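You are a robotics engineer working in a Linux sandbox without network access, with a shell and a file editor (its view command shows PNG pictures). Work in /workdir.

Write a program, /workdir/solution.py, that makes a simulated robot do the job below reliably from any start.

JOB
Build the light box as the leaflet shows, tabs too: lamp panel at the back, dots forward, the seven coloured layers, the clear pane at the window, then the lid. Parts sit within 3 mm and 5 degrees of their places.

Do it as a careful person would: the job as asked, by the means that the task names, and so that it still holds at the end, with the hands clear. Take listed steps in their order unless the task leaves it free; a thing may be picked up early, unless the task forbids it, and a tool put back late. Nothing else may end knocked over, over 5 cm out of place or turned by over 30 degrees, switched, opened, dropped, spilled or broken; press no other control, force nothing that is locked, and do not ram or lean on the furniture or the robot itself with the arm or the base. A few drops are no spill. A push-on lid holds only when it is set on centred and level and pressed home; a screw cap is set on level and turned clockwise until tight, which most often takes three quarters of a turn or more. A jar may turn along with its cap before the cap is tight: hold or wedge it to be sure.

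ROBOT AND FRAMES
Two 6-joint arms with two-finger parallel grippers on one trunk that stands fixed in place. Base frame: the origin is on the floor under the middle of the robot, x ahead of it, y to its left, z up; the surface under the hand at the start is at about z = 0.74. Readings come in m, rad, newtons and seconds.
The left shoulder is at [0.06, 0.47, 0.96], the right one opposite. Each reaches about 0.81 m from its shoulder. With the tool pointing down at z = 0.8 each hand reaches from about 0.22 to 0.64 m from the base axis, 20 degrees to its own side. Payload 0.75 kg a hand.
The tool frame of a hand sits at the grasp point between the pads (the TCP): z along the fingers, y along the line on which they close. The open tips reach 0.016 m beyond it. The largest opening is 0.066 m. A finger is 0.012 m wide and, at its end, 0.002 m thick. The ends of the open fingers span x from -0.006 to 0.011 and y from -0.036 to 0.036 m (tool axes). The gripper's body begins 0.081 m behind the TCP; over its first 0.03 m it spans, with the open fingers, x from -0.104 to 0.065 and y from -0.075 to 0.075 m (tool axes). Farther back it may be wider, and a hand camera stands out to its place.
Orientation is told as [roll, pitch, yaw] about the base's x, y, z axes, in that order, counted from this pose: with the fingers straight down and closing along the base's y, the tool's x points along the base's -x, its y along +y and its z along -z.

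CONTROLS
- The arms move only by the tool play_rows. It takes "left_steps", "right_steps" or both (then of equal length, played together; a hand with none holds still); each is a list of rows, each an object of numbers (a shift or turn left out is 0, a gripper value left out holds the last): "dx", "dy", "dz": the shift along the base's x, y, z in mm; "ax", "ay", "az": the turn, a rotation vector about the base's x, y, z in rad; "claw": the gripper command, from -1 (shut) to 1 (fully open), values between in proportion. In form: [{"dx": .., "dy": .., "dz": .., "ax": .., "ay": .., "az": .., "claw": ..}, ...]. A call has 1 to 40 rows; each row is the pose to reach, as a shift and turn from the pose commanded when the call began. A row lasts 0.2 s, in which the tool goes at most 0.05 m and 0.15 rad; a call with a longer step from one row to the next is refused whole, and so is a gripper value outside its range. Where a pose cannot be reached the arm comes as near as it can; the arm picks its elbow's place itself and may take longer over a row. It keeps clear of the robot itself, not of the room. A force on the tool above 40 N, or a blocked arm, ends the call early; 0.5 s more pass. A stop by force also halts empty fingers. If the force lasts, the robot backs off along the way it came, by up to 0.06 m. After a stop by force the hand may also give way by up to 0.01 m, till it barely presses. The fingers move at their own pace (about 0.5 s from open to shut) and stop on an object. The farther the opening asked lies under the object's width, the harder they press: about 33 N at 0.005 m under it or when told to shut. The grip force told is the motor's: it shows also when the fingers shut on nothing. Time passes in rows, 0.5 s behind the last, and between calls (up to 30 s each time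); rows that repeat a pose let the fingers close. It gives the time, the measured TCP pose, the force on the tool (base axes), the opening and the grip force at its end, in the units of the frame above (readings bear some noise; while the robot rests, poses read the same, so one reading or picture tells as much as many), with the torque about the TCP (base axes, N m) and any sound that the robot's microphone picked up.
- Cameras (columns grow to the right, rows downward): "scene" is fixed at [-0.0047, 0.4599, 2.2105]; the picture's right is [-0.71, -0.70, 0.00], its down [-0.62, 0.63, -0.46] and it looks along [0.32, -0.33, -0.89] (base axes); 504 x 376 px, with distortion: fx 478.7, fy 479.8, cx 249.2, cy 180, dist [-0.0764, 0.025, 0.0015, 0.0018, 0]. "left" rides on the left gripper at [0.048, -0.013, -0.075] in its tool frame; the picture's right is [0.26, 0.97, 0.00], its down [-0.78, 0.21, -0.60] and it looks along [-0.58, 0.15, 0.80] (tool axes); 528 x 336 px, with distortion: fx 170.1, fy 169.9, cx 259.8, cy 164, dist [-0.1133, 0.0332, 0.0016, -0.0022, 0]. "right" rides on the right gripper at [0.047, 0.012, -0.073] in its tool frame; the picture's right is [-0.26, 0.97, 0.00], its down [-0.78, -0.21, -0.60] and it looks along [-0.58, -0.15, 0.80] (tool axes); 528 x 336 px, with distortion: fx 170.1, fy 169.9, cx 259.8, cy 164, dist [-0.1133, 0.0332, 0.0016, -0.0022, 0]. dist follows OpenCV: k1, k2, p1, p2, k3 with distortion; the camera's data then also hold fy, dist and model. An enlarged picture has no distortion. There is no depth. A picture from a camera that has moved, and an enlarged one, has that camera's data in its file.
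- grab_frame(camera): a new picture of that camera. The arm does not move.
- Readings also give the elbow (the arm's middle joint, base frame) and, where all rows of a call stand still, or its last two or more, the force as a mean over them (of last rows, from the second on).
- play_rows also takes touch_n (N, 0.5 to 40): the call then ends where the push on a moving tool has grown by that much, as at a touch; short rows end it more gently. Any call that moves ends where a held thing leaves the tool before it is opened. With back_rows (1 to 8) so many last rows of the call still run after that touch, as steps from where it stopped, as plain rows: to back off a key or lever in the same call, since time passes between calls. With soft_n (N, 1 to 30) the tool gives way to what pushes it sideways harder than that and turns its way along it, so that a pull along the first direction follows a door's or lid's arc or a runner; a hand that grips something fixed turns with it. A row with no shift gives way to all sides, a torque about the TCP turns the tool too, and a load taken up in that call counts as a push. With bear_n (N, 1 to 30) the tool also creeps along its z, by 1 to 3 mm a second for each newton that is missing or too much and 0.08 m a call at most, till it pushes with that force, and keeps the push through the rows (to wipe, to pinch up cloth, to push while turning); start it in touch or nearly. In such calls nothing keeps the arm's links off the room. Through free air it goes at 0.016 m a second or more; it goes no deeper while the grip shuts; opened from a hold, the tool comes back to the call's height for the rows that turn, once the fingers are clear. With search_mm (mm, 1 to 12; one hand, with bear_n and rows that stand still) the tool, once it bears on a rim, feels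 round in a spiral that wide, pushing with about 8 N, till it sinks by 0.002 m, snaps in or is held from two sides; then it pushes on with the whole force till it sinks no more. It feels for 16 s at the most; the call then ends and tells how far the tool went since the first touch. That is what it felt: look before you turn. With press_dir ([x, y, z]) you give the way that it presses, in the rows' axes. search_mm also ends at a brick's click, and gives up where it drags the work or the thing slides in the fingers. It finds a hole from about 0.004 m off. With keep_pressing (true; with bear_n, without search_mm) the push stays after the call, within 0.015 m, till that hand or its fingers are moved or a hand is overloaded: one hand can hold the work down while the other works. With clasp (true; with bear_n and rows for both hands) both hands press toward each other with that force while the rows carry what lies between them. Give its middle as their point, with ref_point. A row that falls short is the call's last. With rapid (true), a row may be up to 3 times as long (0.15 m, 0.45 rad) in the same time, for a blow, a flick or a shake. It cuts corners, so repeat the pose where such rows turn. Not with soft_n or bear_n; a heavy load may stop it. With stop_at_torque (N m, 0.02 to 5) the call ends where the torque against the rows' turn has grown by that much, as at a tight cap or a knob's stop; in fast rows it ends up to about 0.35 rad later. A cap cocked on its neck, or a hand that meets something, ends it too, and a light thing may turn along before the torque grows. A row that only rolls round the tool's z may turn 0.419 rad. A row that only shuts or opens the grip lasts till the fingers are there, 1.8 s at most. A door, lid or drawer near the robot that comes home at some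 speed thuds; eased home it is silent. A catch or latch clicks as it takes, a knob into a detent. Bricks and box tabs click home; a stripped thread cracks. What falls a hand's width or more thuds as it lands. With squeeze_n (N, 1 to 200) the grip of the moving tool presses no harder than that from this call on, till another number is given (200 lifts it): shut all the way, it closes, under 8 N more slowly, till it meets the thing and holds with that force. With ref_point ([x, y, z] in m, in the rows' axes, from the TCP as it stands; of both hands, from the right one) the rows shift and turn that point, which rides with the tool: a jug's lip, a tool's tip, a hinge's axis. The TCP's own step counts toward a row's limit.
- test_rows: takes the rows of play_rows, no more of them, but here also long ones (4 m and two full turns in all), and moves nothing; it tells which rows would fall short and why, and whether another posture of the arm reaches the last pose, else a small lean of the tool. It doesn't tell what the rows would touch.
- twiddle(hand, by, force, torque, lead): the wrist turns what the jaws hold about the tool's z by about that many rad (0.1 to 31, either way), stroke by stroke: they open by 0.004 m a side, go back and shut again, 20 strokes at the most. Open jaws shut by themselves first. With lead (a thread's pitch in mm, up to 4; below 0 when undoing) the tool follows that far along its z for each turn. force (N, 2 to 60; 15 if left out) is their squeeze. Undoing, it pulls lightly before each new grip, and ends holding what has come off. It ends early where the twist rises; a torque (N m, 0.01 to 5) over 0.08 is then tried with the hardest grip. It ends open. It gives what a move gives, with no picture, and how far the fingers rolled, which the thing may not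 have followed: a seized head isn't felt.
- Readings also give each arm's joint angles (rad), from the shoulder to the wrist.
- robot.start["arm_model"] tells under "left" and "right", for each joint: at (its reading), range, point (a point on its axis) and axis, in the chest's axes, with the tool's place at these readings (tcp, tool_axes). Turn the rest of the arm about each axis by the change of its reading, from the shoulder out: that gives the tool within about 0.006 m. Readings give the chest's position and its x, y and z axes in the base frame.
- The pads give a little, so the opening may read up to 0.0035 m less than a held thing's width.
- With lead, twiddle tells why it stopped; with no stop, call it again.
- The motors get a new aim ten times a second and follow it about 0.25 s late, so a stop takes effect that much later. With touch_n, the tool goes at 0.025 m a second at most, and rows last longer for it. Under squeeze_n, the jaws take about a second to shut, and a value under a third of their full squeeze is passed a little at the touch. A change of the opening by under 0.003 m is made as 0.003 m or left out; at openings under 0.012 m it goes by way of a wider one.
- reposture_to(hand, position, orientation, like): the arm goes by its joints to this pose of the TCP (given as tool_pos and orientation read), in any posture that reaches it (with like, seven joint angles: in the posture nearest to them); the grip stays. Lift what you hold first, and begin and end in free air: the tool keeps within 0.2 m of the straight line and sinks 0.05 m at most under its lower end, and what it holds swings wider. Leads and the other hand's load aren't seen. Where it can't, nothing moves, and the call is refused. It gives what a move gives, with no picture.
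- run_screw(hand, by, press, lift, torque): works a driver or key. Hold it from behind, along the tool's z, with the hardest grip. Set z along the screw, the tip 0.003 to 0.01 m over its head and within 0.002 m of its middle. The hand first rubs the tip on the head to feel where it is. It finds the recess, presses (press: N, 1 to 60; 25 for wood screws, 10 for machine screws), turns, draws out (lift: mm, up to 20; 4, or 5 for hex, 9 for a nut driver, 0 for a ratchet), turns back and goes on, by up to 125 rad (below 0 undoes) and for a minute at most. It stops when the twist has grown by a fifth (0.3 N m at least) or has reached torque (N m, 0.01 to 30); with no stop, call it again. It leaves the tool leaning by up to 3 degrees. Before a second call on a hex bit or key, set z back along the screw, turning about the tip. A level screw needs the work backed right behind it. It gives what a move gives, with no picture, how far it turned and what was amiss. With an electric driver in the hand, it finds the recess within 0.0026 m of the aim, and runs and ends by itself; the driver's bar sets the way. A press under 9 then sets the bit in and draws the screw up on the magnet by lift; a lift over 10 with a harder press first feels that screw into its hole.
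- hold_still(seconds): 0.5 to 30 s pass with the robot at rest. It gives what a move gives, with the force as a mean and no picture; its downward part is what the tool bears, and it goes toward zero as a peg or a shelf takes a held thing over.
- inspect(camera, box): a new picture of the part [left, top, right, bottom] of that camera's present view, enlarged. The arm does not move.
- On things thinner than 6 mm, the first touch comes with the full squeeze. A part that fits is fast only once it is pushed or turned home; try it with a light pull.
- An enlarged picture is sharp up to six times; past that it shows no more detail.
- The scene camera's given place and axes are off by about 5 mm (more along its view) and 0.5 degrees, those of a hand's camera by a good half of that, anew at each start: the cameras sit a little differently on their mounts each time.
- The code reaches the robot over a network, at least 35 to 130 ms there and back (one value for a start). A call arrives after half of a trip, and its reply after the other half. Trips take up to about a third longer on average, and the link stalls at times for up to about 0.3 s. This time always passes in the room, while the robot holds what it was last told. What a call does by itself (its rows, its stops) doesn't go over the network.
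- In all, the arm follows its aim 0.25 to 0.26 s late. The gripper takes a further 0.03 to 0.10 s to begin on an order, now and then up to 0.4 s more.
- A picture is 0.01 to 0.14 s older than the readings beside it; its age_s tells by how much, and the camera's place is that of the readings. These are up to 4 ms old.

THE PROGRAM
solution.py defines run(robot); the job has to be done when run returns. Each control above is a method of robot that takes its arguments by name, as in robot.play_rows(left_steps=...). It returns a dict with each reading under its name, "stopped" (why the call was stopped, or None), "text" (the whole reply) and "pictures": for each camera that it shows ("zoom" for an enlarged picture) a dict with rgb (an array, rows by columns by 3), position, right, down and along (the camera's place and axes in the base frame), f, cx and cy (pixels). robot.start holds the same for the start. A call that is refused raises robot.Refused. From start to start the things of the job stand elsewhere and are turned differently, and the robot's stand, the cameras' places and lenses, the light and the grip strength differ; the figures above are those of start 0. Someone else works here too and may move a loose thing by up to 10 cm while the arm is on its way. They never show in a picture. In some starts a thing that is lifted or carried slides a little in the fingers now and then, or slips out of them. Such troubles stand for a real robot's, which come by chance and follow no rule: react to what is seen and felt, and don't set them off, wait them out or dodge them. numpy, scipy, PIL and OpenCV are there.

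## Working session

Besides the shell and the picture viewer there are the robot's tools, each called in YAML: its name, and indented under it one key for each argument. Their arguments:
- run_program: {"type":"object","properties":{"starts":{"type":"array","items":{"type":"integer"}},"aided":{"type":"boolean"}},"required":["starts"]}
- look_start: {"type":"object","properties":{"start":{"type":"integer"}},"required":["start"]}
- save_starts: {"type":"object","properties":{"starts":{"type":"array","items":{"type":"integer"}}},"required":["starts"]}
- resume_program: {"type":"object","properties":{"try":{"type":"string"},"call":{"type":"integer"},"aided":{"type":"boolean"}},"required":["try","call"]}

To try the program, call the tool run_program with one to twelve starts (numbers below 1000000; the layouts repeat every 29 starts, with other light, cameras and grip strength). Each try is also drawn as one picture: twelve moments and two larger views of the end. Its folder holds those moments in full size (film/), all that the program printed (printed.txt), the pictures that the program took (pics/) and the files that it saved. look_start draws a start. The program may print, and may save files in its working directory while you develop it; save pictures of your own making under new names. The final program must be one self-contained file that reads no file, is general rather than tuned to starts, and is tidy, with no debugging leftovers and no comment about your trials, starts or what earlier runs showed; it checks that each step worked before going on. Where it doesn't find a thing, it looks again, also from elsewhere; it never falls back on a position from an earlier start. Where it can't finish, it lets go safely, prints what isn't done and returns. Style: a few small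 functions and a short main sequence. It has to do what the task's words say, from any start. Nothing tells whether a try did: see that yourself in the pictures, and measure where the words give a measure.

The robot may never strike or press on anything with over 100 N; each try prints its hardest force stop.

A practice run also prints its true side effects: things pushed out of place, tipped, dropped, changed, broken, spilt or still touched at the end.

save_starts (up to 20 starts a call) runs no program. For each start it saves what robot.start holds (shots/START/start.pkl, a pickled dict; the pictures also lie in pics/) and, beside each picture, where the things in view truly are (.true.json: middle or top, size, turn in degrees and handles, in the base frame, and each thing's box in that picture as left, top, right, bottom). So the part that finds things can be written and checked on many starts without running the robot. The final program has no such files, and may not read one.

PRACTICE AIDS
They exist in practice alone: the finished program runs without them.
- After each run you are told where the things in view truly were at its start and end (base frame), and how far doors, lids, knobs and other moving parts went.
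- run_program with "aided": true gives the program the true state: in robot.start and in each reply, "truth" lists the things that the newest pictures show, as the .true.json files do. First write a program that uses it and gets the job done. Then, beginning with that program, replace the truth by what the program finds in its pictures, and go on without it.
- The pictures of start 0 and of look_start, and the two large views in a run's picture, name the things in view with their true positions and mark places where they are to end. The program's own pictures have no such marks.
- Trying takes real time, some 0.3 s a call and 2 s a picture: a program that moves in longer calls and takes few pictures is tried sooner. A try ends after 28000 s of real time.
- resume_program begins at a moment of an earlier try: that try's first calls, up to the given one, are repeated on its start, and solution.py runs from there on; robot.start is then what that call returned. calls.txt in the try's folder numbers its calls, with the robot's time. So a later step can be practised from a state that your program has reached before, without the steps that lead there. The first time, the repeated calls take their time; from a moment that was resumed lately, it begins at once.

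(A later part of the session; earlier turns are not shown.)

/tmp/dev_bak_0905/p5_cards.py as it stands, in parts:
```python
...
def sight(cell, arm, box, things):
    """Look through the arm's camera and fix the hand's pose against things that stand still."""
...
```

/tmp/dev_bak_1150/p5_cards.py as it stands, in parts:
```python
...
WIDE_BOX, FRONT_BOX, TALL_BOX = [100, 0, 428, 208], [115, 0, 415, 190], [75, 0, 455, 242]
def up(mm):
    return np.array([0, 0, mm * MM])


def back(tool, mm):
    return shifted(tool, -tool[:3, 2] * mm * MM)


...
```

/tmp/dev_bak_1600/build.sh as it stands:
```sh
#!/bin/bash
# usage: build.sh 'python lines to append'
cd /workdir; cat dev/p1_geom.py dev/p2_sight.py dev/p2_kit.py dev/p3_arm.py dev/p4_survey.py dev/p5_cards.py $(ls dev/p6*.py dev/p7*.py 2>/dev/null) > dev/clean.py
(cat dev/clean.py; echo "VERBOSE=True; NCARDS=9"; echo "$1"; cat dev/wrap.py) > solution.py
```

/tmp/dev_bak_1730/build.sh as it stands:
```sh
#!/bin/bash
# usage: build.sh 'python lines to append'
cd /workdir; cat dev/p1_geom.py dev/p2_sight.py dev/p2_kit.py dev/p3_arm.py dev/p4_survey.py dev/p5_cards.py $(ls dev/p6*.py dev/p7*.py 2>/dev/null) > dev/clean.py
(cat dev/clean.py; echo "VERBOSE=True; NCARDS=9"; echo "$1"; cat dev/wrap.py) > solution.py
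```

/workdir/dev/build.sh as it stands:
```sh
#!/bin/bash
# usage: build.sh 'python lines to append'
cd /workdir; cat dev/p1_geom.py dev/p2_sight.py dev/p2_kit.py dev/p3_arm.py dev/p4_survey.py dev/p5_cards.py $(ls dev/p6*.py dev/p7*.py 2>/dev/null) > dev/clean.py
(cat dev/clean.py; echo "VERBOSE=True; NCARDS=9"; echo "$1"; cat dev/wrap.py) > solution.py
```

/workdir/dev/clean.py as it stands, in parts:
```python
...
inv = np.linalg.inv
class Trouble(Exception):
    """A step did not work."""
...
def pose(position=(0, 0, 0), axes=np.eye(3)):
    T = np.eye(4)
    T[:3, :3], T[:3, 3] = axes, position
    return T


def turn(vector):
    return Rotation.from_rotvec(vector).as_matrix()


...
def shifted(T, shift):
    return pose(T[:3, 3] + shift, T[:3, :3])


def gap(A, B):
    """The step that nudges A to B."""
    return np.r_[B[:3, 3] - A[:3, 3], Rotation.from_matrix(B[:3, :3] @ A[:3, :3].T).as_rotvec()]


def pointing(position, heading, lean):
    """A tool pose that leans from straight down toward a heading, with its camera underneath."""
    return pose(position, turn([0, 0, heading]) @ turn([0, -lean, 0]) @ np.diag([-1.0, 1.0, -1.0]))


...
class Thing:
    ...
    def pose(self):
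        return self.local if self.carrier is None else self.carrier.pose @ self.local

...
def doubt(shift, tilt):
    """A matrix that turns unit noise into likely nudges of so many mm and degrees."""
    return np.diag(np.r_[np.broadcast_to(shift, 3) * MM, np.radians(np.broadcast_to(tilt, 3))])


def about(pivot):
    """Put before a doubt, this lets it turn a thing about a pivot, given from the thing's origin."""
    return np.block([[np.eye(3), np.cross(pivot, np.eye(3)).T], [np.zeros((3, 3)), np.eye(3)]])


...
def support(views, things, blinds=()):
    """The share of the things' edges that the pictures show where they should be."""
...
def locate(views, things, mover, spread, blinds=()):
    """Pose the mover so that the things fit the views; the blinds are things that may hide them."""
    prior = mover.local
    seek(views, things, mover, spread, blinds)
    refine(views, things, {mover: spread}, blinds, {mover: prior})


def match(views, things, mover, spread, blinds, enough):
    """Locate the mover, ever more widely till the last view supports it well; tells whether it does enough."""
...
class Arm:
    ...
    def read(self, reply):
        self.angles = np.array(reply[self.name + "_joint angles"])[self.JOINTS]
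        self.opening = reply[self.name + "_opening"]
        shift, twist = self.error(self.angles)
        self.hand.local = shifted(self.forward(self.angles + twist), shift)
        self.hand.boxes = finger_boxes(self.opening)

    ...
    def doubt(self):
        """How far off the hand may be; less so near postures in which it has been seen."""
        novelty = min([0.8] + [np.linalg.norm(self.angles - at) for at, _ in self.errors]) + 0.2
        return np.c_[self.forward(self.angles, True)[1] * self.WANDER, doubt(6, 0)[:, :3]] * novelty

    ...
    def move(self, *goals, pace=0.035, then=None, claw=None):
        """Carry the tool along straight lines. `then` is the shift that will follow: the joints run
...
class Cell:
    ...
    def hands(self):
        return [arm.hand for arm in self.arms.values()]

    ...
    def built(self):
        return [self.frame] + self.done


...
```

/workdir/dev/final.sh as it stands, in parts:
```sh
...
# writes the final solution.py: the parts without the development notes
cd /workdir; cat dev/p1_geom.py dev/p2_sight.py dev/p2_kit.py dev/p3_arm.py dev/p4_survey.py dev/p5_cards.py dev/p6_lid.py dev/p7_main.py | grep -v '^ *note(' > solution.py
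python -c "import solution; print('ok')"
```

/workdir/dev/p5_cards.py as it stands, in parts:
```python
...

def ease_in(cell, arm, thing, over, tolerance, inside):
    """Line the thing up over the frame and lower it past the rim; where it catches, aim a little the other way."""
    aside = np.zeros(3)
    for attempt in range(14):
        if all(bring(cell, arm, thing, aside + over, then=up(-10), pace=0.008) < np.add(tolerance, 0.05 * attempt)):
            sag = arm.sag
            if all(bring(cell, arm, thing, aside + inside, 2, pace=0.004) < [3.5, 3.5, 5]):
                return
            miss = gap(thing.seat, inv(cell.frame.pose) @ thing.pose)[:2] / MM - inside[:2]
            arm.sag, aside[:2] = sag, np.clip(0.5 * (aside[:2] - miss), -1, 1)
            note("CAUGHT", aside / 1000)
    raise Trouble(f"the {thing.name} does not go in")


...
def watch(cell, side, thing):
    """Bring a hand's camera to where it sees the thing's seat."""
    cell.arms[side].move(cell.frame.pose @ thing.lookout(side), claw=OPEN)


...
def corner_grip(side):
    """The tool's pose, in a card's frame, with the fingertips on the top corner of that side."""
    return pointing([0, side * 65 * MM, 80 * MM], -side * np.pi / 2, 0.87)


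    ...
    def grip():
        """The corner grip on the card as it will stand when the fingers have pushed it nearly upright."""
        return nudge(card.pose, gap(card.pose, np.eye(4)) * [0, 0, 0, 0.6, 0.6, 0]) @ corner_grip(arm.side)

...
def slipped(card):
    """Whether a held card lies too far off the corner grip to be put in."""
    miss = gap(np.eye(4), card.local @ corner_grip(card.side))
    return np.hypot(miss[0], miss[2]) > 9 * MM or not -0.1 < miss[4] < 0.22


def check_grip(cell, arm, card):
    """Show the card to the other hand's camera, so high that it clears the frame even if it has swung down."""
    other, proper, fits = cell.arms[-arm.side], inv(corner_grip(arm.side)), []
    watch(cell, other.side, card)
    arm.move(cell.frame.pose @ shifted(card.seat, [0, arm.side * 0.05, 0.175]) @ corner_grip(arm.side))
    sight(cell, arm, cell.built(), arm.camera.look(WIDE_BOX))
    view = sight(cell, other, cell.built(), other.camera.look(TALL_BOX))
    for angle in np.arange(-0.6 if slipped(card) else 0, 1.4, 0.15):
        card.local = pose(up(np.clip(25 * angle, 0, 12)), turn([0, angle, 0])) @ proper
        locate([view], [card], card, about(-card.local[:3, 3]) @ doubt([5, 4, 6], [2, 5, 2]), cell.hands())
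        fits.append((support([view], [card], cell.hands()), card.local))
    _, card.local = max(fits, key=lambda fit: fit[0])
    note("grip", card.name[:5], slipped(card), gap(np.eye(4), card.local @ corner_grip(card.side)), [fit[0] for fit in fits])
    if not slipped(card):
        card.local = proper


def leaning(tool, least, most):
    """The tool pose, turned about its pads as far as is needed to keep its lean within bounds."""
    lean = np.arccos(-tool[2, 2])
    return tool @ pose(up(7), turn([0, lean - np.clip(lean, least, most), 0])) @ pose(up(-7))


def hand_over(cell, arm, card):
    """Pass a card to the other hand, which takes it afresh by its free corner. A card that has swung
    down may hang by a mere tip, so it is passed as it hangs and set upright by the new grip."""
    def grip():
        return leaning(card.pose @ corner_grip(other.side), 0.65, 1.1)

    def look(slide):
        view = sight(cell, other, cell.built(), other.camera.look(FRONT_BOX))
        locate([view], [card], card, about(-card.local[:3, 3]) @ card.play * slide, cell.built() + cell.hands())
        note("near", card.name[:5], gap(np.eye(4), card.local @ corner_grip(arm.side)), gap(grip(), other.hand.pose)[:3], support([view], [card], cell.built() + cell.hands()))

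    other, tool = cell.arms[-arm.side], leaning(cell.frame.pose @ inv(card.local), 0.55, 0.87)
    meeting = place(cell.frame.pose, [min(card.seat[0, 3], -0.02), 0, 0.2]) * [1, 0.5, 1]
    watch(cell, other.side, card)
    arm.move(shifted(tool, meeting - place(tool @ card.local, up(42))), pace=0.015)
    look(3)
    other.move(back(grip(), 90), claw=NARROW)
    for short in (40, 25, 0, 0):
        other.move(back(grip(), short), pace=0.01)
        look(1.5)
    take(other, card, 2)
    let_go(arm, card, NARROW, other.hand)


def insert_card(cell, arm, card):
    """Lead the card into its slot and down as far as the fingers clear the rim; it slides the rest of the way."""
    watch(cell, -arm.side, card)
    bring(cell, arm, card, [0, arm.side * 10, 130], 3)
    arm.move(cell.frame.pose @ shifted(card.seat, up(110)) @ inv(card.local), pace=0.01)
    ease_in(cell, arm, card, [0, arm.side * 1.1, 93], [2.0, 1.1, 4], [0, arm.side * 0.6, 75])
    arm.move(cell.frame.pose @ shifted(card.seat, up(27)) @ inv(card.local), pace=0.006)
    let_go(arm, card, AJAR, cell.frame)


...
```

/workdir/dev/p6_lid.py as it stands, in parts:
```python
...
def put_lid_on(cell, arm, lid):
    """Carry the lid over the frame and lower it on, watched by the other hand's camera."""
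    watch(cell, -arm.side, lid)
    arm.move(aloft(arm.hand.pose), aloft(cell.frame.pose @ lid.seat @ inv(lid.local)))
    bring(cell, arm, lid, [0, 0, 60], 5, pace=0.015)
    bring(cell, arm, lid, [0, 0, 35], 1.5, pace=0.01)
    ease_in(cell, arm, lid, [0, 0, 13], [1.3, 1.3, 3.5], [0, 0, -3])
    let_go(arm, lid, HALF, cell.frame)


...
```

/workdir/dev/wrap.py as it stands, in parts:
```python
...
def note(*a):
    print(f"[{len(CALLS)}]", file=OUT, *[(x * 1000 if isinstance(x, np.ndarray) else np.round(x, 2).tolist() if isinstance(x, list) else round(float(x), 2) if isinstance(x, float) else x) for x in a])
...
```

```bash
cd /workdir; cp -r dev /tmp/dev_bak_1900; python - <<'E'
p='dev/p5_cards.py'; s=open(p).read()
a=s.index('def check_grip('); b=s.index('def leaning(')
s=s[:a]+'''def swings(cell, eye, card):
    """Fit the held card to that hand's view, from each angle it may have swung by: pairs of support and pose."""
    view, known, fits = sight(cell, eye, cell.built(), eye.camera.look(TALL_BOX)), card.local, []
    for angle in np.arange(-0.6 if slipped(card) else 0, 1.4, 0.15):
        card.local = pose(up(np.clip(25 * angle, 0, 12)), turn([0, angle, 0])) @ inv(corner_grip(card.side))
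        locate([view], [card], card, about(-card.local[:3, 3]) @ doubt([5, 4, 6], [2, 5, 2]), cell.hands())
        fits.append((support([view], [card], cell.hands()), card.local))
    note("swings", card.name[:5], gap(np.eye(4), max(fits, key=lambda fit: fit[0])[1] @ corner_grip(card.side)), [fit[0] for fit in fits])
    card.local = known
    return fits


def check_grip(cell, arm, card):
    """Show the card to the other hand's camera, so high that it clears the frame even if it has swung down."""
    other, proper = cell.arms[-arm.side], inv(corner_grip(arm.side))
    watch(cell, other.side, card)
    arm.move(cell.frame.pose @ shifted(card.seat, [0, arm.side * 0.05, 0.175]) @ corner_grip(arm.side))
    sight(cell, arm, cell.built(), arm.camera.look(WIDE_BOX))
    fits = [(0.58, proper)] + swings(cell, other, card)
    if all(edges < SURE for edges, _ in fits):
        other.move(cell.frame.pose @ pointing([-0.15, other.side * 0.03, 0.26], arm.side * 0.35, 0.68))
        fits += swings(cell, other, card)
    _, card.local = max(fits, key=lambda fit: fit[0])
    note("grip", card.name[:5], slipped(card), gap(np.eye(4), card.local @ corner_grip(card.side)), [max(fit[0] for fit in fits)])
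    if not slipped(card):
        card.local = proper


'''+s[b:]
s=s.replace('''        note("near", card.name[:5], gap(np.eye(4), card.local @ corner_grip(arm.side)), gap(grip(), other.hand.pose)[:3], support([view], [card], cell.built() + cell.hands()))
''','''        note("near", card.name[:5], gap(np.eye(4), card.local @ corner_grip(arm.side)), gap(grip(), other.hand.pose)[:3], support([view], [card], cell.built() + cell.hands()))
        return support([view], [card], cell.built() + cell.hands())
''')
s=s.replace('''    look(3)
    other.move(back(grip(), 90)''','''    if look(3) < 0.5:
        raise Trouble(f"the {card.name} is not where the hand should hold it")
    other.move(back(grip(), 90)''')
open(p,'w').write(s)
E
grep -h "near" runs/04[2-5]*/notes.txt | awk '{print $NF}' | sort -n | head -40 | tr '\n' ' '; dev/build.sh "VERBOSE=False; SURE=2"
```

```text
0.0 0.0 0.0 0.28 0.29 0.3 0.31 0.32 0.34 0.38 0.4 0.41 0.43 0.44 0.47 0.47 0.51 0.51 0.53 0.54 0.55 0.58 0.59 0.59 0.59 0.6 0.62 0.63 0.63 0.65 0.65 0.65 0.65 0.66 0.66 0.67 0.67 0.67 0.67 0.67 
```

run_program:
  starts: [215,205,196]
  aided: true

```text
start 215: the program ran to its end; ended at 541 s after 382 calls; force stops 0; side effects: none; picture: runs/046_start215/film.png
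truly, at the start (base frame, m): clear pane middle [0.432, -0.175, 0.801], turned -90.0 degrees; purple landscape layer middle [0.492, 0.235, 0.801], turned -90.0 degrees; blue landscape layer middle [0.465, -0.175, 0.801], turned -90.0 degrees; teal landscape layer middle [0.452, 0.235, 0.801], turned -90.0 degrees; green landscape layer middle [0.502, -0.175, 0.801], turned -90.0 degrees; yellow landscape layer middle [0.572, 0.235, 0.801], turned -90.0 degrees; orange landscape layer middle [0.532, 0.235, 0.801], turned -90.0 degrees; pink landscape layer middle [0.537, -0.175, 0.801], turned -90.0 degrees; white lamp panel middle [0.612, 0.235, 0.801], turned -90.0 degrees; wooden light box lid middle [0.633, -0.085, 0.776], turned 88.0 degrees; white light box frame middle [0.495, 0.03, 0.794], turned -90.0 degrees; teal box lid flap middle [0.6, 0.914, 0.741], turned to 0.0 degrees (shut 90.0, open 0.0)
truly, at the end (base frame, m): clear pane middle [0.451, 0.03, 0.809], turned -90.0 degrees; purple landscape layer middle [0.462, 0.031, 0.809], turned -90.0 degrees; teal landscape layer middle [0.484, 0.03, 0.809], turned -90.0 degrees; wooden light box lid middle [0.495, 0.031, 0.861], turned 90.0 degrees
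truly, parts that move: teal box lid flap turns from 90 (shut) to 0 (open) degrees: 0 at the start, 0 to 0 on the way, 0 at the end
The light box is built.
cpu 60 t 541.1 calls 382 pics 162

start 205: the program ran to its end; ended at 545 s after 433 calls; force stops 0; side effects: none; picture: runs/046_start205/film.png
truly, at the start (base frame, m): clear pane middle [0.432, -0.275, 0.801], turned -90.0 degrees; purple landscape layer middle [0.492, 0.135, 0.801], turned -90.0 degrees; blue landscape layer middle [0.465, -0.275, 0.801], turned -90.0 degrees; teal landscape layer middle [0.452, 0.135, 0.801], turned -90.0 degrees; green landscape layer middle [0.502, -0.275, 0.801], turned -90.0 degrees; yellow landscape layer middle [0.572, 0.135, 0.801], turned -90.0 degrees; orange landscape layer middle [0.532, 0.135, 0.801], turned -90.0 degrees; pink landscape layer middle [0.537, -0.275, 0.801], turned -90.0 degrees; white lamp panel middle [0.612, 0.135, 0.801], turned -90.0 degrees; wooden light box lid middle [0.662, -0.195, 0.776], turned -99.0 degrees; white light box frame middle [0.495, -0.07, 0.794], turned -90.0 degrees; teal box lid flap middle [0.6, 0.814, 0.741], turned to 0.0 degrees (shut 90.0, open 0.0); teal box right lid wing middle [0.501, 0.905, 0.741], turned to 0.0 degrees (shut 90.0, open 0.0); slate project board middle [0.565, -0.07, 0.755], turned -90.0 degrees; teal box lid middle [0.6, 0.908, 0.741], turned to 0.0 degrees (shut 90.0, open 0.0)
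truly, at the end (base frame, m): clear pane middle [0.451, -0.071, 0.809], turned -90.0 degrees; purple landscape layer middle [0.462, -0.07, 0.809], turned -90.0 degrees; teal landscape layer middle [0.484, -0.07, 0.809], turned -90.0 degrees; orange landscape layer middle [0.517, -0.07, 0.809], turned -90.0 degrees; wooden light box lid middle [0.495, -0.07, 0.861], turned -90.0 degrees
truly, parts that move: teal box lid flap turns from 90 (shut) to 0 (open) degrees: 0 at the start, 0 to 0 on the way, 0 at the end; teal box right lid wing turns from 90 (shut) to 0 (open) degrees: 0 at the start, 0 to 0 on the way, 0 at the end; teal box lid turns from 90 (shut) to 0 (open) degrees: 0 at the start, 0 to 0 on the way, 0 at the end
The light box is built.
cpu 65 t 545.4 calls 433 pics 195

start 196: the program ran to its end; ended at 660 s after 486 calls; force stops 0; side effects: none; picture: runs/046_start196/film.png
truly, at the start (base frame, m): clear pane middle [0.432, -0.275, 0.801], turned -90.0 degrees; purple landscape layer middle [0.492, 0.135, 0.801], turned -90.0 degrees; blue landscape layer middle [0.465, -0.275, 0.801], turned -90.0 degrees; teal landscape layer middle [0.452, 0.135, 0.801], turned -90.0 degrees; green landscape layer middle [0.502, -0.275, 0.801], turned -90.0 degrees; yellow landscape layer middle [0.572, 0.135, 0.801], turned -90.0 degrees; orange landscape layer middle [0.532, 0.135, 0.801], turned -90.0 degrees; pink landscape layer middle [0.537, -0.275, 0.801], turned -90.0 degrees; white lamp panel middle [0.612, 0.135, 0.801], turned -90.0 degrees; wooden light box lid middle [0.648, -0.235, 0.776], turned -80.0 degrees; teal box lid flap middle [0.6, 0.814, 0.741], turned to 0.0 degrees (shut 90.0, open 0.0);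 white light box frame middle [0.495, -0.07, 0.794], turned -90.0 degrees; teal box lid middle [0.6, 0.908, 0.741], turned to 0.0 degrees (shut 90.0, open 0.0); teal box right back ear middle [0.491, 1.008, 0.741], turned to 0.0 degrees (shut 90.0, open 0.0)
truly, at the end (base frame, m): clear pane middle [0.451, -0.07, 0.809], turned -90.0 degrees; purple landscape layer middle [0.462, -0.071, 0.809], turned -90.0 degrees; blue landscape layer middle [0.472, -0.071, 0.809], turned -90.0 degrees; teal landscape layer middle [0.484, -0.071, 0.809], turned -90.0 degrees; orange landscape layer middle [0.517, -0.07, 0.809], turned -90.0 degrees; wooden light box lid middle [0.496, -0.071, 0.861], turned -90.0 degrees
truly, parts that move: teal box lid flap turns from 90 (shut) to 0 (open) degrees: 0 at the start, 0 to 0 on the way, 0 at the end; teal box lid turns from 90 (shut) to 0 (open) degrees: 0 at the start, 0 to 0 on the way, 0 at the end; teal box right back ear turns from 90 (shut) to 0 (open) degrees: 0 at the start, 0 to 0 on the way, 0 at the end
Trouble: the lid does not go in
The light box is built.
cpu 78 t 660.0 calls 486 pics 218
```

```bash
cd /workdir; for s in 215 205 196; do echo == $s; grep "swings\|TROUB\|near" runs/046_start$s/notes.txt | cut -c1-150; done; grep -n "lid" runs/046_start196/notes.txt | cut -c1-170 | head -70
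```

```text
== 215
[27] swings lamp  [ 0.  -1.3 -2.3  4.1 15.6  6.7] [0.75, 0.8, 0.81, 0.43, 0.19, 0.26, 0.26, 0.17, 0.2, 0.31]
[29] swings lamp  [  0.9  -0.1  -2.2 -13.6  10.2   6.6] [0.85, 0.86, 0.85, 0.36, 0.28, 0.33, 0.25, 0.25, 0.25, 0.39]
[62] swings pink  [ 1.1  0.3 -1.2 -1.  -4.8 -1.4] [0.98, 1.0, 1.0, 0.35, 0.39, 0.43, 0.3, 0.33, 0.36, 0.5]
[64] swings pink  [ 1.  -0.3 -1.2  0.6 -8.2  1.7] [0.99, 0.99, 0.67, 0.18, 0.33, 0.32, 0.29, 0.3, 0.21, 0.12]
[94] swings orang [ 2.1  1.1  0.3 -3.1  4.4 -8.7] [1.0, 1.0, 1.0, 0.41, 0.45, 0.33, 0.28, 0.33, 0.33, 0.47]
[96] swings orang [ 2.2  2.6  0.8 -7.6  8.7  3.4] [0.98, 0.97, 0.39, 0.38, 0.39, 0.26, 0.28, 0.31, 0.5, 0.62]
[132] swings yello [ 1.1  0.6  0.2 -4.7 -1.4 -3.2] [1.0, 1.0, 1.0, 0.31, 0.23, 0.29, 0.3, 0.23, 0.18, 0.37]
[134] swings yello [ 0.8  2.1  0.3 -2.4  4.2 -1.3] [0.98, 0.98, 0.3, 0.36, 0.34, 0.29, 0.26, 0.17, 0.12, 0.19]
[167] swings green [-0.1  0.1 -1.5 -1.5 -4.4  1.3] [1.0, 1.0, 1.0, 0.27, 0.44, 0.33, 0.28, 0.26, 0.34, 0.55]
[169] swings green [-0.1 -0.5 -1.4 -0.4 -3.7  5.8] [1.0, 1.0, 0.42, 0.4, 0.37, 0.37, 0.36, 0.34, 0.18, 0.32]
[206] swings teal  [-0.4  1.1 -1.7 -1.4 -2.3 -6.8] [1.0, 1.0, 1.0, 0.3, 0.24, 0.32, 0.26, 0.41, 0.16, 0.4]
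[208] swings teal  [-0.1  2.7 -1.  -5.6  1.1 -6.7] [0.99, 0.98, 0.47, 0.34, 0.36, 0.31, 0.2, 0.27, 0.22, 0.2]
[238] swings blue  [-0.5  0.3 -1.9 -1.8 -3.8 -0.7] [1.0, 1.0, 1.0, 0.46, 0.44, 0.36, 0.48, 0.31, 0.34, 0.66]
[240] swings blue  [-1.  -0.7 -2.1 -6.  -4.9  2.3] [1.0, 1.0, 0.41, 0.46, 0.36, 0.33, 0.33, 0.34, 0.28, 0.34]
[275] swings purpl [ 1.4  0.4 -0.7 -4.3  1.9 -1.6] [1.0, 1.0, 0.54, 0.25, 0.42, 0.39, 0.28, 0.27, 0.22, 0.16]
[277] swings purpl [ 1.2  1.8  0.2 -9.1 10.2 -2.6] [1.0, 0.98, 0.39, 0.38, 0.3, 0.35, 0.3, 0.21, 0.33, 0.27]
[310] swings clear [  0.1   0.7  -2.4 -17.2  -8.6   5.4] [0.96, 0.95, 0.51, 0.45, 0.44, 0.39, 0.46, 0.33, 0.28, 0.3]
[312] swings clear [-0.3 -0.8 -2.9  0.7 -8.3  0.5] [0.95, 0.94, 0.47, 0.39, 0.35, 0.31, 0.26, 0.37, 0.24, 0.33]
== 205
[27] swings lamp  [-1.1 -0.2 -2.3  2.7  8.8  4.1] [0.88, 0.9, 0.92, 0.39, 0.31, 0.27, 0.33, 0.29, 0.24, 0.08]
[29] swings lamp  [-1.1  0.7 -2.8  2.9  7.3  6.3] [0.91, 0.91, 0.89, 0.39, 0.41, 0.28, 0.27, 0.22, 0.22, 0.25]
[64] swings pink  [ 0.9 -0.2  0.7 -0.9  4.5 -0.9] [0.98, 0.98, 0.98, 0.3, 0.32, 0.27, 0.29, 0.33, 0.4, 0.62]
[66] swings pink  [ 1.4 -1.3  0.7 -7.3 -1.4  5.8] [1.0, 1.0, 0.2, 0.33, 0.38, 0.22, 0.26, 0.39, 0.3, 0.16]
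[102] swings orang [ 0.8  0.7 -2.2 -0.9  1.3 -4.8] [0.94, 0.96, 0.96, 0.36, 0.36, 0.26, 0.19, 0.4, 0.33, 0.25]
[104] swings orang [  0.9   1.   -2.2  -5.4  -0.7 -11.3] [1.0, 1.0, 0.3, 0.3, 0.22, 0.18, 0.24, 0.21, 0.16, 0.3]
[157] swings yello [-1.  -0.3  0.9  1.2 -4.7  2.3] [0.98, 0.98, 0.98, 0.35, 0.32, 0.34, 0.26, 0.35, 0.24, 0.4]
[159] swings yello [-1.   1.   1.  -4.  -4.4  2.4] [0.99, 0.99, 0.4, 0.31, 0.3, 0.18, 0.23, 0.21, 0.16, 0.17]
[197] swings green [-0.1  0.1  1.1 -2.4  4.3  5.2] [0.95, 0.95, 0.95, 0.36, 0.4, 0.16, 0.31, 0.26, 0.28, 0.47]
[199] swings green [-0.2 -1.   1.  -4.3  3.8  8. ] [1.0, 1.0, 0.42, 0.33, 0.44, 0.4, 0.26, 0.24, 0.28, 0.24]
[237] swings teal  [ -0.1   0.4  -1.5  -0.4   2.8 -11.3] [1.0, 1.0, 0.59, 0.36, 0.33, 0.31, 0.28, 0.26, 0.37, 0.22]
[239] swings teal  [ -0.3   1.2  -1.4  -1.    4.8 -12.6] [1.0, 1.0, 0.54, 0.43, 0.27, 0.23, 0.23, 0.24, 0.24, 0.29]
[277] swings blue  [ 1.4 -0.2 -0.1 -1.7  5.2  0.6] [1.0, 1.0, 1.0, 0.31, 0.4, 0.42, 0.46, 0.36, 0.32, 0.38]
[279] swings blue  [ 1.7 -1.4 -0.  -1.5  2.2  9.3] [1.0, 1.0, 0.54, 0.45, 0.42, 0.51, 0.17, 0.21, 0.3, 0.29]
[320] swings purpl [-2.1  0.5 -0.3 -2.9 -4.4 -4.1] [1.0, 1.0, 1.0, 0.44, 0.36, 0.29, 0.35, 0.25, 0.24, 0.15]
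[322] swings purpl [-2.4  1.2 -0.3 -2.8 -3.  -1.8] [1.0, 1.0, 0.41, 0.27, 0.24, 0.18, 0.24, 0.27, 0.32, 0.31]
[363] swings clear [-0.2 -1.9  0.6 25.   0.6  0.6] [0.88, 0.87, 0.46, 0.47, 0.36, 0.46, 0.4, 0.28, 0.41, 0.26]
[365] swings clear [-0.8 -0.5  0.9 -9.5  7.   7.4] [0.85, 0.9, 0.56, 0.33, 0.46, 0.41, 0.34, 0.29, 0.39, 0.36]
== 196
[28] swings lamp  [ 1.8  0.1  0.6 -0.2  9.2  0.3] [0.88, 0.88, 0.56, 0.5, 0.41, 0.32, 0.29, 0.25, 0.44, 0.36]
[30] swings lamp  [  2.1   0.6   0.7 -13.2  12.6   2.8] [0.98, 0.98, 0.6, 0.47, 0.27, 0.26, 0.33, 0.31, 0.27, 0.35]
[72] swings pink  [ 0.1 -0.  -2.6  4.4 -2.5  0.5] [1.0, 1.0, 1.0, 0.27, 0.18, 0.1, 0.36, 0.37, 0.31, 0.24]
[74] swings pink  [ 0.  -1.8 -2.4  8.5  0.8 -2.6] [0.96, 0.94, 0.95, 0.32, 0.21, 0.18, 0.19, 0.22, 0.39, 0.23]
[121] swings orang [-2.1  0.4  1.3 -3.1 -2.  -0.9] [0.98, 0.98, 0.98, 0.38, 0.4, 0.39, 0.46, 0.38, 0.31, 0.34]
[123] swings orang [-1.9  1.8  1.5  0.2 -6.5  0.7] [0.99, 0.99, 0.35, 0.38, 0.27, 0.24, 0.27, 0.26, 0.45, 0.36]
[159] swings yello [ 2.9  0.  -2.7 -3.6 -7.4 -1.2] [1.0, 1.0, 0.98, 0.33, 0.3, 0.4, 0.31, 0.35, 0.32, 0.48]
[161] swings yello [ 2.6  1.2 -2.7 -3.  -2.7 -0.8] [1.0, 1.0, 0.36, 0.32, 0.27, 0.35, 0.16, 0.24, 0.06, 0.23]
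[199] swings green [ 0.4 -0.9  0.3 -2.7  1.5  7.3] [0.96, 0.95, 0.95, 0.3, 0.35, 0.26, 0.25, 0.23, 0.33, 0.2]
[201] swings green [ 0.1 -2.5  0.6 -1.1  4.3  3.7] [1.0, 1.0, 0.36, 0.45, 0.3, 0.31, 0.34, 0.32, 0.25, 0.28]
[237] swings teal  [ 0.9  1.  -0.7 -5.6  6.2 -5.7] [1.0, 1.0, 1.0, 0.53, 0.42, 0.35, 0.28, 0.3, 0.37, 0.36]
[239] swings teal  [ 1.3  1.4 -0.4 -9.5  7.4 -5.5] [1.0, 1.0, 0.42, 0.37, 0.35, 0.3, 0.28, 0.25, 0.28, 0.32]
[277] swings blue  [-0.9 -0.6 -0.5  1.9 -5.2  4.3] [1.0, 1.0, 0.6, 0.41, 0.33, 0.32, 0.38, 0.25, 0.28, 0.3]
[279] swings blue  [-1.6 -1.9 -0.3 -1.3  2.   2.9] [0.97, 0.99, 0.32, 0.27, 0.29, 0.35, 0.25, 0.15, 0.28, 0.38]
[315] swings purpl [ 0.6 -0.1 -2.1 -4.6  4.6 -0.1] [1.0, 1.0, 1.0, 0.51, 0.41, 0.35, 0.32, 0.24, 0.29, 0.3]
[317] swings purpl [ 0.5  0.8 -2.2 -4.   5.1 -6.3] [1.0, 1.0, 0.35, 0.34, 0.24, 0.26, 0.24, 0.32, 0.3, 0.31]
[356] swings clear [-1.4 -2.8 -1.7 33.7 -3.1 -7.5] [0.93, 0.93, 0.39, 0.4, 0.4, 0.35, 0.36, 0.24, 0.19, 0.33]
[358] swings clear [-0.9 -3.2 -1.2 26.8  0.8 -8.3] [0.86, 0.83, 0.44, 0.21, 0.23, 0.31, 0.34, 0.33, 0.28, 0.23]
[452] TROUBLE the lid does not go in
173:[394] find lid 0.78/0.91 0.65/0.92 0.62/0.91
178:[408] held lid [ 16.4  -4.8  63.5  13.  -19.    1.2]  [0.84] [0.7]
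179:[410] held lid [-0.8  3.4 33.6  8.2 -0.4 -2.7]  [0.79] [0.74]
180:[412] held lid [-0.2  0.6 12.   1.8  3.4 -5.9]  [0.76] [0.78]
181:[414] held lid [ -0.3   1.    0.9 -11.1   4.5  -5.8]  [0.78] [0.77]
183:[416] held lid [ 0.6 -3.1 12.1 -7.6  4.3 -6.5]  [0.8] [0.78]
184:[418] held lid [ 1.4 -1.2 13.3  6.7 -2.7  0.8]  [0.77] [0.79]
185:[420] held lid [ 0.2 -0.   5.5  1.2 54.4 19.2]  [0.79] [0.78]
187:[422] held lid [  0.5  -1.9  13.1  -6.2   1.1 -11.8]  [0.87] [0.8]
188:[424] held lid [ 1.   1.1 11.8 10.6 -8.9  2.9]  [0.72] [0.81]
189:[426] held lid [-0.8 -0.9 14.2 -8.9  6.7 -1.4]  [0.84] [0.8]
190:[428] held lid [ -1.2   1.3   1.2 -17.8   3.1   4.5]  [0.76] [0.8]
192:[430] held lid [ 0.6  0.6 11.3 10.5 -0.2 -6.6]  [0.82] [0.8]
193:[432] held lid [ 1.  -1.6 13.4 -5.4 -0.2 -1.2]  [0.82] [0.8]
194:[434] held lid [ 0.8 -0.   4.1 -9.6 73.6 23.1]  [0.78] [0.79]
196:[436] held lid [ 0.8  0.5 14.5 15.3 -3.6 -9.2]  [0.79] [0.75]
197:[438] held lid [ -1.1   1.    1.4 -17.   -5.7   8.2]  [0.8] [0.78]
199:[440] held lid [ 1.6  1.5 10.9 27.4 -4.2 -7.3]  [0.82] [0.8]
200:[442] held lid [-0.  -2.5 14.5 -1.4  5.5  2.2]  [0.81] [0.83]
201:[444] held lid [ 0.9  2.1 12.1 15.2 -6.8  1.5]  [0.72] [0.82]
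202:[446] held lid [  0.5  -2.5  13.5 -11.7   3.2   1.9]  [0.79] [0.8]
203:[448] held lid [ -1.    0.    1.5 -15.8   2.3  11.4]  [0.77] [0.79]
205:[450] held lid [  1.6   0.1  11.   12.6  -7.  -10.5]  [0.74] [0.78]
206:[452] held lid [-0.5 -0.1  1.2 -9.8 -3.8 18.7]  [0.82] [0.79]
208:[452] TROUBLE the lid does not go in
214:[467] held lid [ 10.  -32.1  42.3  52.2  72.9 -67.1]  [0.8] [0.7]
215:[469] held lid [ -5.5   1.4  33.2  -9.8  14.4 -28.7]  [0.76] [0.76]
216:[471] held lid [ -1.3  -1.1  14.1 -10.4  -3.  -10.8]  [0.8] [0.78]
217:[473] held lid [-0.7  1.6 11.7 18.  -4.9  2.2]  [0.71] [0.8]
218:[475]   poor lid 1 [0.2 0.  0.1 2.6 1.9 2.3] 0.67
219:[475]   poor lid 1 [0.3 0.  0.1 3.5 2.2 3.2] 0.66
220:[475]   poor lid 2.5 [ 0.2  0.1 -0.   3.8  2.9  3.1] 0.64
221:[475]   poor lid 2.5 [0.2 0.  0.  3.7 2.6 2.8] 0.63
222:[475]   poor lid 6 [ 0.2 -0.  -0.2  5.9  2.6  2.1] 0.64
223:[475]   poor lid 6 [ 0.2  0.  -0.1  5.2  2.6  2.5] 0.62
224:[475] held lid [-0.8  0.5 11.9  2.9  2.3 -2.1]  [0.68] [0.78]
225:[477]   poor lid 1 [-0.8 -2.4  0.6  9.2  9.  -4.7] 0.71
226:[477]   poor lid 1 [-0.7 -2.7  0.9  9.4  9.7 -4.4] 0.71
227:[477]   poor lid 2.5 [-0.4 -2.8  1.1  8.9 11.7 -1.9] 0.69
228:[477]   poor lid 2.5 [-0.3 -3.   1.3  8.3 10.4 -2.6] 0.67
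229:[477]   poor lid 6 [-1.1 -2.4  0.3 11.   8.6 -7. ] 0.65
230:[477]   poor lid 6 [-1.  -2.5  0.3 12.3 10.1 -7. ] 0.64
231:[477] held lid [ 0.7 -1.4  1.4 -2.8  5.  -1.2]  [0.7] [0.76]
```

```bash
cd /workdir; python - <<'E'
import re,glob,numpy as np
rows=[]
for f in sorted(glob.glob('/workdir/runs/0[34]*/notes.txt')):
    L=open(f).read().splitlines()
    for i,l in enumerate(L):
        m=re.match(r'\[(\d+)\] held lid \[([^\]]*)\]',l)
        if m:
            v=np.array(m[2].split(),float)
            top=v[2]+abs(v[3])*.0772+abs(v[4])*.0618
            if v[2]<8.5:
                caught=i+1<len(L) and 'CAUGHT' in L[i+1]
                rows.append((top,caught,f.split('/')[-2],v))
rows.sort(key=lambda r:r[0])
print(len(rows), sum(r[1] for r in rows))
print(np.histogram([r[0] for r in rows],np.arange(-3,13,1)))
for r in rows:
    if r[0]>1.8: print(round(r[0],1),r[1],r[2],r[3])
E
```

```text
194 78
(array([ 0,  0,  8, 54, 51, 16,  5,  2,  1,  2, 10, 32, 11,  2,  0]), array([-3, -2, -1,  0,  1,  2,  3,  4,  5,  6,  7,  8,  9, 10, 11, 12]))
1.8 False 043_start206 [-1.2 -0.6  0.8 -8.3 -6.4  0.4]
1.9 False 032_start152 [ -0.6   0.1   0.8 -13.8   0.1  -3.1]
1.9 False 042_start33 [-1.3 -0.4  1.7 -1.4 -1.4  2.6]
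1.9 False 042_start33 [ -1.2  -0.1   1.  -10.2  -1.9  -0.4]
1.9 False 046_start196 [ 0.7 -1.4  1.4 -2.8  5.  -1.2]
2.0 False 042_start180 [ 0.5 -0.1  1.2  9.4 -1.1  5.8]
2.0 True 042_start180 [-1.4  0.3  1.2 -8.5  2.3  2.3]
2.0 True 044_start201 [-0.1 -0.1  1.  -5.5  9.3  0.7]
2.0 True 046_start196 [ -0.3   1.    0.9 -11.1   4.5  -5.8]
2.1 True 042_start33 [-0.1  0.1  1.4 -8.2 -0.6  6.8]
2.1 True 042_start91 [  0.6   0.2   0.7 -11.1   8.4   1.1]
2.1 True 044_start221 [ 1.2 -1.2  0.9 13.2 -2.8  5.3]
2.1 True 042_start91 [  0.2  -0.2   0.6 -14.3   6.7 -11.5]
2.2 True 042_start200 [  0.5  -0.4   0.2 -22.5  -3.5   0.3]
2.2 True 046_start196 [-0.5 -0.1  1.2 -9.8 -3.8 18.7]
2.2 True 045_start212 [ 0.6  1.   1.1 -6.2 10.  -0.5]
2.2 True 042_start33 [ -0.6   0.6   1.1 -13.4  -1.8  -2.2]
2.3 True 040_start200 [  0.5  -1.2   0.8 -10.5  10.6  -7.1]
2.3 True 042_start33 [-0.7 -0.3  2.1  0.3 -2.5  3.4]
2.5 True 042_start33 [ -0.5   0.8   1.4 -11.9  -2.4  -3.8]
2.5 True 042_start180 [ 0.5  0.   1.2 -5.7 13.5  2.5]
2.7 True 042_start91 [  0.7  -0.2   0.9 -12.   14.1   0.7]
2.8 True 046_start196 [ -1.2   1.3   1.2 -17.8   3.1   4.5]
2.9 True 046_start196 [ -1.    0.    1.5 -15.8   2.3  11.4]
3.1 True 046_start196 [ -1.1   1.    1.4 -17.   -5.7   8.2]
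3.6 True 042_start33 [ -0.7   0.3   1.9 -10.   15.6  13.6]
3.7 True 045_start208 [  0.7  -0.9   1.6 -26.6   0.1  -3.8]
3.7 True 042_start33 [-0.4  0.5  2.  -9.8 14.8 11.4]
3.9 True 042_start186 [  0.1   1.1   2.  -24.2  -0.7  -4.2]
4.1 True 042_start186 [-0.3 -0.6  2.  22.4 -5.3 12.9]
4.3 True 042_start91 [ -0.9   0.4   1.6 -34.6  -0.3  -1.4]
5.2 True 042_start91 [ -0.2   0.4   2.1 -32.7   9.4   0.2]
6.4 True 041_start200 [ 2.6 -0.7  2.3  5.6 59.9 32.1]
6.8 True 040_start200 [ 0.9 -0.5  3.2 -1.9 55.8  3.6]
7.5 True 042_start91 [ 3.1 -0.8  3.  -5.5 65.8 -3. ]
7.6 True 042_start33 [ 2.5 -1.   5.5 -1.1 32.5  7.2]
7.7 True 042_start200 [  0.8   0.9   5.5 -24.8  -4.5  -4. ]
7.7 True 042_start132 [ -0.4   1.8   4.9 -33.9  -3.7   3.2]
7.8 True 042_start132 [-0.7  2.4  7.3 -3.5 -3.1  8.5]
7.8 True 041_start200 [ 2.9  1.   7.2 -7.9 -0.1  5.1]
7.9 True 042_start132 [ 2.1 -0.4  3.7 -3.2 63.3 -6.5]
7.9 True 042_start186 [ 1.3 -0.   3.8 -2.1 63.2 -5.3]
7.9 True 042_start186 [  0.6   0.3   4.6  -0.9  52.4 -13.9]
8.0 True 042_start132 [ 2.4  2.5  7.4 -4.2 -3.7  5.5]
8.1 True 042_start186 [  0.3   0.4   5.5   5.9  34.5 -10.1]
8.1 True 042_start200 [ 2.6  1.9  7.4 -8.8  0.5  3.6]
8.1 True 042_start132 [ -0.7   1.6   5.9 -26.8  -2.3   5.2]
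8.1 True 042_start91 [ -0.5   0.8   4.7 -42.7   2.2   3.7]
8.1 True 044_start207 [ -0.2   2.1   5.4 -30.2  -6.7  13.1]
8.2 True 042_start91 [ -0.6   1.3   4.4 -46.6  -2.5   4.8]
8.2 True 042_start186 [ 3.1 -1.2  8.1  0.7 -0.8 -2.3]
8.3 True 045_start208 [ -0.2   1.3   4.7 -43.2  -3.5  -0.2]
8.3 False 034_start183 [-3.3 -0.4  8.1 -0.2  2.5 -4.7]
8.3 True 040_start200 [  0.9   0.6   4.3 -47.9  -5.1  -0.7]
8.3 False 034_start181 [-1.3 -2.3  8.1 -2.1  1.  -0.9]
8.3 True 042_start200 [  1.1   1.9   6.  -28.4  -2.2  -0.7]
8.3 True 045_start215 [ 1.9  0.1  5.5 -2.4 42.8 -5.9]
8.4 True 042_start200 [  0.4   0.9   4.9 -39.3  -6.8  -1.1]
8.4 False 042_start200 [ -2.4  -2.9   7.5  -2.5 -10.9 -12.7]
8.4 True 042_start132 [-1.4  4.   7.5 -7.9 -4.4  3.5]
8.4 True 041_start200 [-0.2  1.1  7.5 -7.5 -4.9 11. ]
8.5 True 046_start215 [-0.3  0.7  5.7 -1.8 42.4 -3.5]
8.5 True 044_start221 [ -0.2   1.4   3.5 -61.1  -4.6  12.1]
8.5 True 042_start186 [-0.6  1.3  4.7  5.9 54.2 -3.4]
8.5 True 042_start186 [ 1.1 -0.2  5.3 -7.2 43.   9.5]
8.6 False 042_start200 [-1.2 -0.9  8.  -7.1  0.3 -8.9]
8.6 True 041_start200 [  0.1   0.9   4.7 -48.8  -2.1  -2.6]
8.6 True 042_start186 [-0.6  1.1  5.   4.1 53.6 -3.5]
8.6 True 042_start186 [-0.6  1.   5.7 -2.8 44.  -4.6]
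8.7 True 044_start254 [ -0.9   2.3   7.5  -6.9 -11.5  -2.1]
8.8 True 045_start215 [-0.3  1.   5.5 -1.5 51.4 -2.1]
8.8 True 042_start200 [ -0.2   1.7   5.6 -38.   -4.5   5.8]
8.8 True 043_start206 [ 2.5  2.5  8.2 -4.7 -4.5 -6.3]
8.9 True 040_start200 [  0.6   2.1   6.4 -25.8  -8.7  -5. ]
8.9 True 032_start177 [ 1.7 -0.1  8.4  4.4  3.4 -4.8]
9.0 True 046_start196 [ 0.2 -0.   5.5  1.2 54.4 19.2]
9.1 True 042_start33 [ -0.3   2.    5.8 -42.2   0.1  14.1]
9.1 True 041_start200 [ -0.1   0.8   6.  -37.   -3.6  -1.8]
9.1 False 042_start200 [-4.2  0.6  8.3 -7.4  4.4 -0.5]
9.1 True 042_start33 [ -1.4   1.5   5.3 -48.7  -1.4   1.2]
9.2 True 040_start200 [  0.    1.1   6.2 -35.1  -5.2  -0.8]
9.4 True 042_start180 [ -1.1   2.    4.5 -60.4  -3.3   3.3]
9.4 True 046_start196 [ 0.8 -0.   4.1 -9.6 73.6 23.1]
9.4 True 042_start180 [ -1.2   2.4   6.8 -30.6  -3.8   5.1]
9.4 True 034_start175 [ -0.8   1.1   5.2 -50.4   5.2   5.6]
9.6 True 042_start33 [  2.    1.9   8.  -16.1   6.4   3.5]
9.8 True 041_start200 [ -0.2  -0.3   4.5 -20.1 -60.9 -13.4]
10.3 True 042_start180 [ -1.3   1.8   5.2 -59.8   8.6   4.6]
10.5 True 040_start200 [ -0.3  -0.1   4.7 -29.  -57.3 -10.6]
```

```bash
cd /workdir; python - <<'E'
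import re,glob,numpy as np
rows=[]
for f in sorted(glob.glob('/workdir/runs/0[34]*/notes.txt')):
    L=open(f).read().splitlines()
    for i,l in enumerate(L):
        m=re.match(r'\[(\d+)\] held (\w+) +\[([^\]]*)\]',l)
        if m and m[2]!='lid':
            v=np.array(m[3].split(),float)
            top=abs(v[2]-75)+abs(v[3])*.065
            if v[2]<86:
                caught=i+1<len(L) and 'CAUGHT' in L[i+1]
                rows.append((top,caught,f.split('/')[-2],m[2],v))
rows.sort(key=lambda r:r[0])
print(len(rows), sum(r[1] for r in rows))
print(np.histogram([r[0] for r in rows],np.arange(0,16,1)))
for r in rows:
    if 4.5<r[0]<9: print(round(r[0],1),*r[1:])
E
```

```text
586 50
(array([297, 177,  44,  10,   3,   1,   1,  23,   7,  10,   8,   3,   0,
         0,   0]), array([ 0,  1,  2,  3,  4,  5,  6,  7,  8,  9, 10, 11, 12, 13, 14, 15]))
5.3 True 033_start192 orang [ 0.7  0.4 79.8 -7.7 -1.7 -1.5]
6.5 True 040_start200 green [-0.3  0.5 80.1 20.9  5.3 10.1]
7.0 True 044_start202 teal [ 0.8 -0.8 81.5 -7.9 12.5  3.1]
7.0 True 045_start211 orang [ -0.3  -0.8  80.2 -27.9  12.8 -15.8]
7.1 True 046_start196 pink [-0.4  0.7 80.4 25.4  4.8 11.8]
7.1 True 045_start211 clear [-1.8  0.5 81.2 13.1 36.  15.4]
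7.1 True 032_start149 lamp [ 1.2  0.4 81.7 -5.8  6.5 -1.7]
7.1 True 045_start211 yello [ -0.4  -1.   80.4 -25.9   9.4 -15.5]
7.2 True 033_start186 purpl [ -0.4  -0.6  81.2 -15.4   9.3 -16.2]
7.2 True 031_start149 clear [-2.1  0.5 81.3 14.3 34.7 16.8]
7.3 True 034_start175 teal [ -0.4  -1.   81.4 -13.2  15.5 -15.9]
7.3 True 045_start211 orang [ -0.3  -1.1  80.3 -30.5   5.6 -17. ]
7.3 True 041_start225 purpl [-0.5  0.8 80.  35.2 16.9 12.5]
7.3 True 036_start24 green [  0.1  -0.2  70.2 -38.4  -5.8   2.6]
7.3 True 032_start178 blue [-0.4  0.8 79.8 39.1 20.5 15. ]
7.4 True 032_start149 lamp [ 0.8 -1.1 81.8 -9.   8.2 -4.6]
7.4 True 034_start181 teal [ -0.3   0.1  78.7 -57.3   9.2  -9.3]
7.5 True 044_start202 teal [ -0.1  -1.1  80.2 -34.7  14.8  -9.3]
7.5 True 043_start202 teal [  0.1  -1.2  80.1 -37.2  23.9  -6.2]
7.6 True 033_start180 purpl [ -0.6  -1.3  79.1 -53.8   6.8 -13.4]
7.8 True 031_start149 purpl [  0.3  -1.1  81.7 -16.2  -6.4 -19.5]
7.8 True 041_start200 pink [-0.4  1.2 80.  43.4  8.6 16.2]
7.8 True 046_start205 orang [ -0.3  -1.4  81.6 -18.9   7.1 -15.8]
7.9 True 040_start205 yello [ -0.6  -1.4  81.1 -27.   10.5 -20. ]
8.0 True 045_start212 teal [ -0.8  -1.3  81.  -30.7  20.2 -20.9]
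8.0 True 044_start202 orang [-1.1  1.2 82.3 11.3  2.5  9. ]
8.1 True 041_start225 teal [-0.5  1.2 81.3 27.2 -0.4 18.8]
8.3 True 044_start207 clear [  3.    0.9  82.2  16.3 -27.4  -3.7]
8.3 True 041_start200 pink [-0.5  1.6 81.6 26.7 14.4 21.4]
8.4 True 032_start149 clear [-0.8  1.6 81.  37.1 18.1 13.7]
8.5 True 033_start180 teal [  0.3  -1.7  82.6 -13.5  17.8  -9.6]
8.5 True 031_start149 blue [-0.9  1.4 80.7 43.  18.1 19.8]
```

```bash
cd /workdir; python - <<'E'
p='dev/p5_cards.py'; s=open(p).read()
s=s.replace('def ease_in(cell, arm, thing, over, tolerance, inside):','def ease_in(cell, arm, thing, over, tolerance, inside, shortfall):')
s=s.replace('pace=0.004) < [3.5, 3.5, 5]):','pace=0.004) < [3.5, 3.5, shortfall]):')
s=s.replace('[0, arm.side * 0.6, 75])','[0, arm.side * 0.6, 75], 5)')
s=s.replace('edges < SURE','edges < 0.75')
open(p,'w').write(s)
p='dev/p6_lid.py'; s=open(p).read()
s=s.replace('[1.3, 1.3, 3.5], [0, 0, -3])','[1.3, 1.3, 3.5], [0, 0, -3], 6.5)')
open(p,'w').write(s)
E
grep -h "TROUBLE" runs/04[2-6]*/notes.txt | grep -v fuzz | sed 's/^\[[0-9]*\] //' | sort | uniq -c | sort -rn; sed -n 140,152p runs/045_start215/notes.txt | cut -c1-160
grep -h "^\[[0-9]*\] rack \[" runs/04[2-6]*/notes.txt | awk 'NF>6' | grep -v '\]$' | awk '{print $(NF-1)}' | sort -n | head -30 | tr '\n' ' '
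```

```text
      8 TROUBLE the pink layer is not to be seen
      3 TROUBLE the right camera does not show the blue layer where it should be
      3 TROUBLE the lid does not go in
      2 TROUBLE the right camera does not show the pink layer where it should be
      1 TROUBLE the right camera does not show the clear pane where it should be
      1 TROUBLE the right arm was stopped: stopped in row 6 (right hand): the held thing left the tool; the commanded pose is now the measured one
      1 TROUBLE the right arm was stopped: stopped in row 5 (right hand): the held thing left the tool; the commanded pose is now the measured one
      1 TROUBLE the lid does not sit in its place
      1 TROUBLE the left camera does not show the teal layer where it should be
      1 TROUBLE the left camera does not show the frame where it should be
      1 TROUBLE the left arm was stopped: stopped in row 5 (left hand): the held thing left the tool; the commanded pose is now the measured one
      1 TROUBLE the fingers missed the lamp panel
      1 TROUBLE the fingers missed the green layer
      1 TROUBLE the clear pane is not where it stood
[260] held teal  [  0.3   8.7 129.3   0.6 -10.2  -8.1] [-0.4  0.1  0.7  1.2  5.2 10.3] [0.74, 0.94] [0.9, 0.8]
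[264] held teal  [-0.6  2.1 91.4 -0.2  5.5  4.6] [-0.2  0.4  1.2  2.6  4.8  7.2] [0.69, 0.99] [0.9, 0.82]
[267] held teal  [-0.7  0.5 74.4 -4.8  2.2  2.8] [-0.1  0.9  1.6  2.9  1.2  4.3] [0.67, 0.98] [0.88, 0.83]
[273] seated True [ 0.1  0.1 -0.3 -3.2 -1.5  0.2] 0.73 [0.1 0.1 0.5]
[275]   poor right hand 1 [-1.1  0.2  0.2  2.  -0.1 -1.7] 0.55
[275]   poor right hand 1 [-1.1  0.4 -0.   1.8 -0.6 -1.8] 0.53
[275]   poor right hand 2.5 [-1.   2.2 -6.8 23.9  0.8 -4.1] 0.52
[275]   poor right hand 2.5 [-1.   2.1 -7.  25.6  0.4 -5. ] 0.52
[275]   poor right hand 6 [-0.8  2.1 -7.4 26.6  1.6 -2.7] 0.51
[275]   poor right hand 6 [-1.   2.2 -7.3 26.3  0.5 -5.1] 0.5
[275] TROUBLE the right camera does not show the blue layer where it should be
[279] calib left [ 0. -0. -0.] 1.0
[283] calib right [-0.  0.  0.] 1.0
0.54 0.56 0.59 0.59 0.6 0.61 0.61 0.61 0.61 0.61 0.61 0.62 0.62 0.62 0.62 0.62 0.62 0.63 0.63 0.63 0.63 0.63 0.63 0.64 0.64 0.64 0.64 0.64 0.64 0.64 
```

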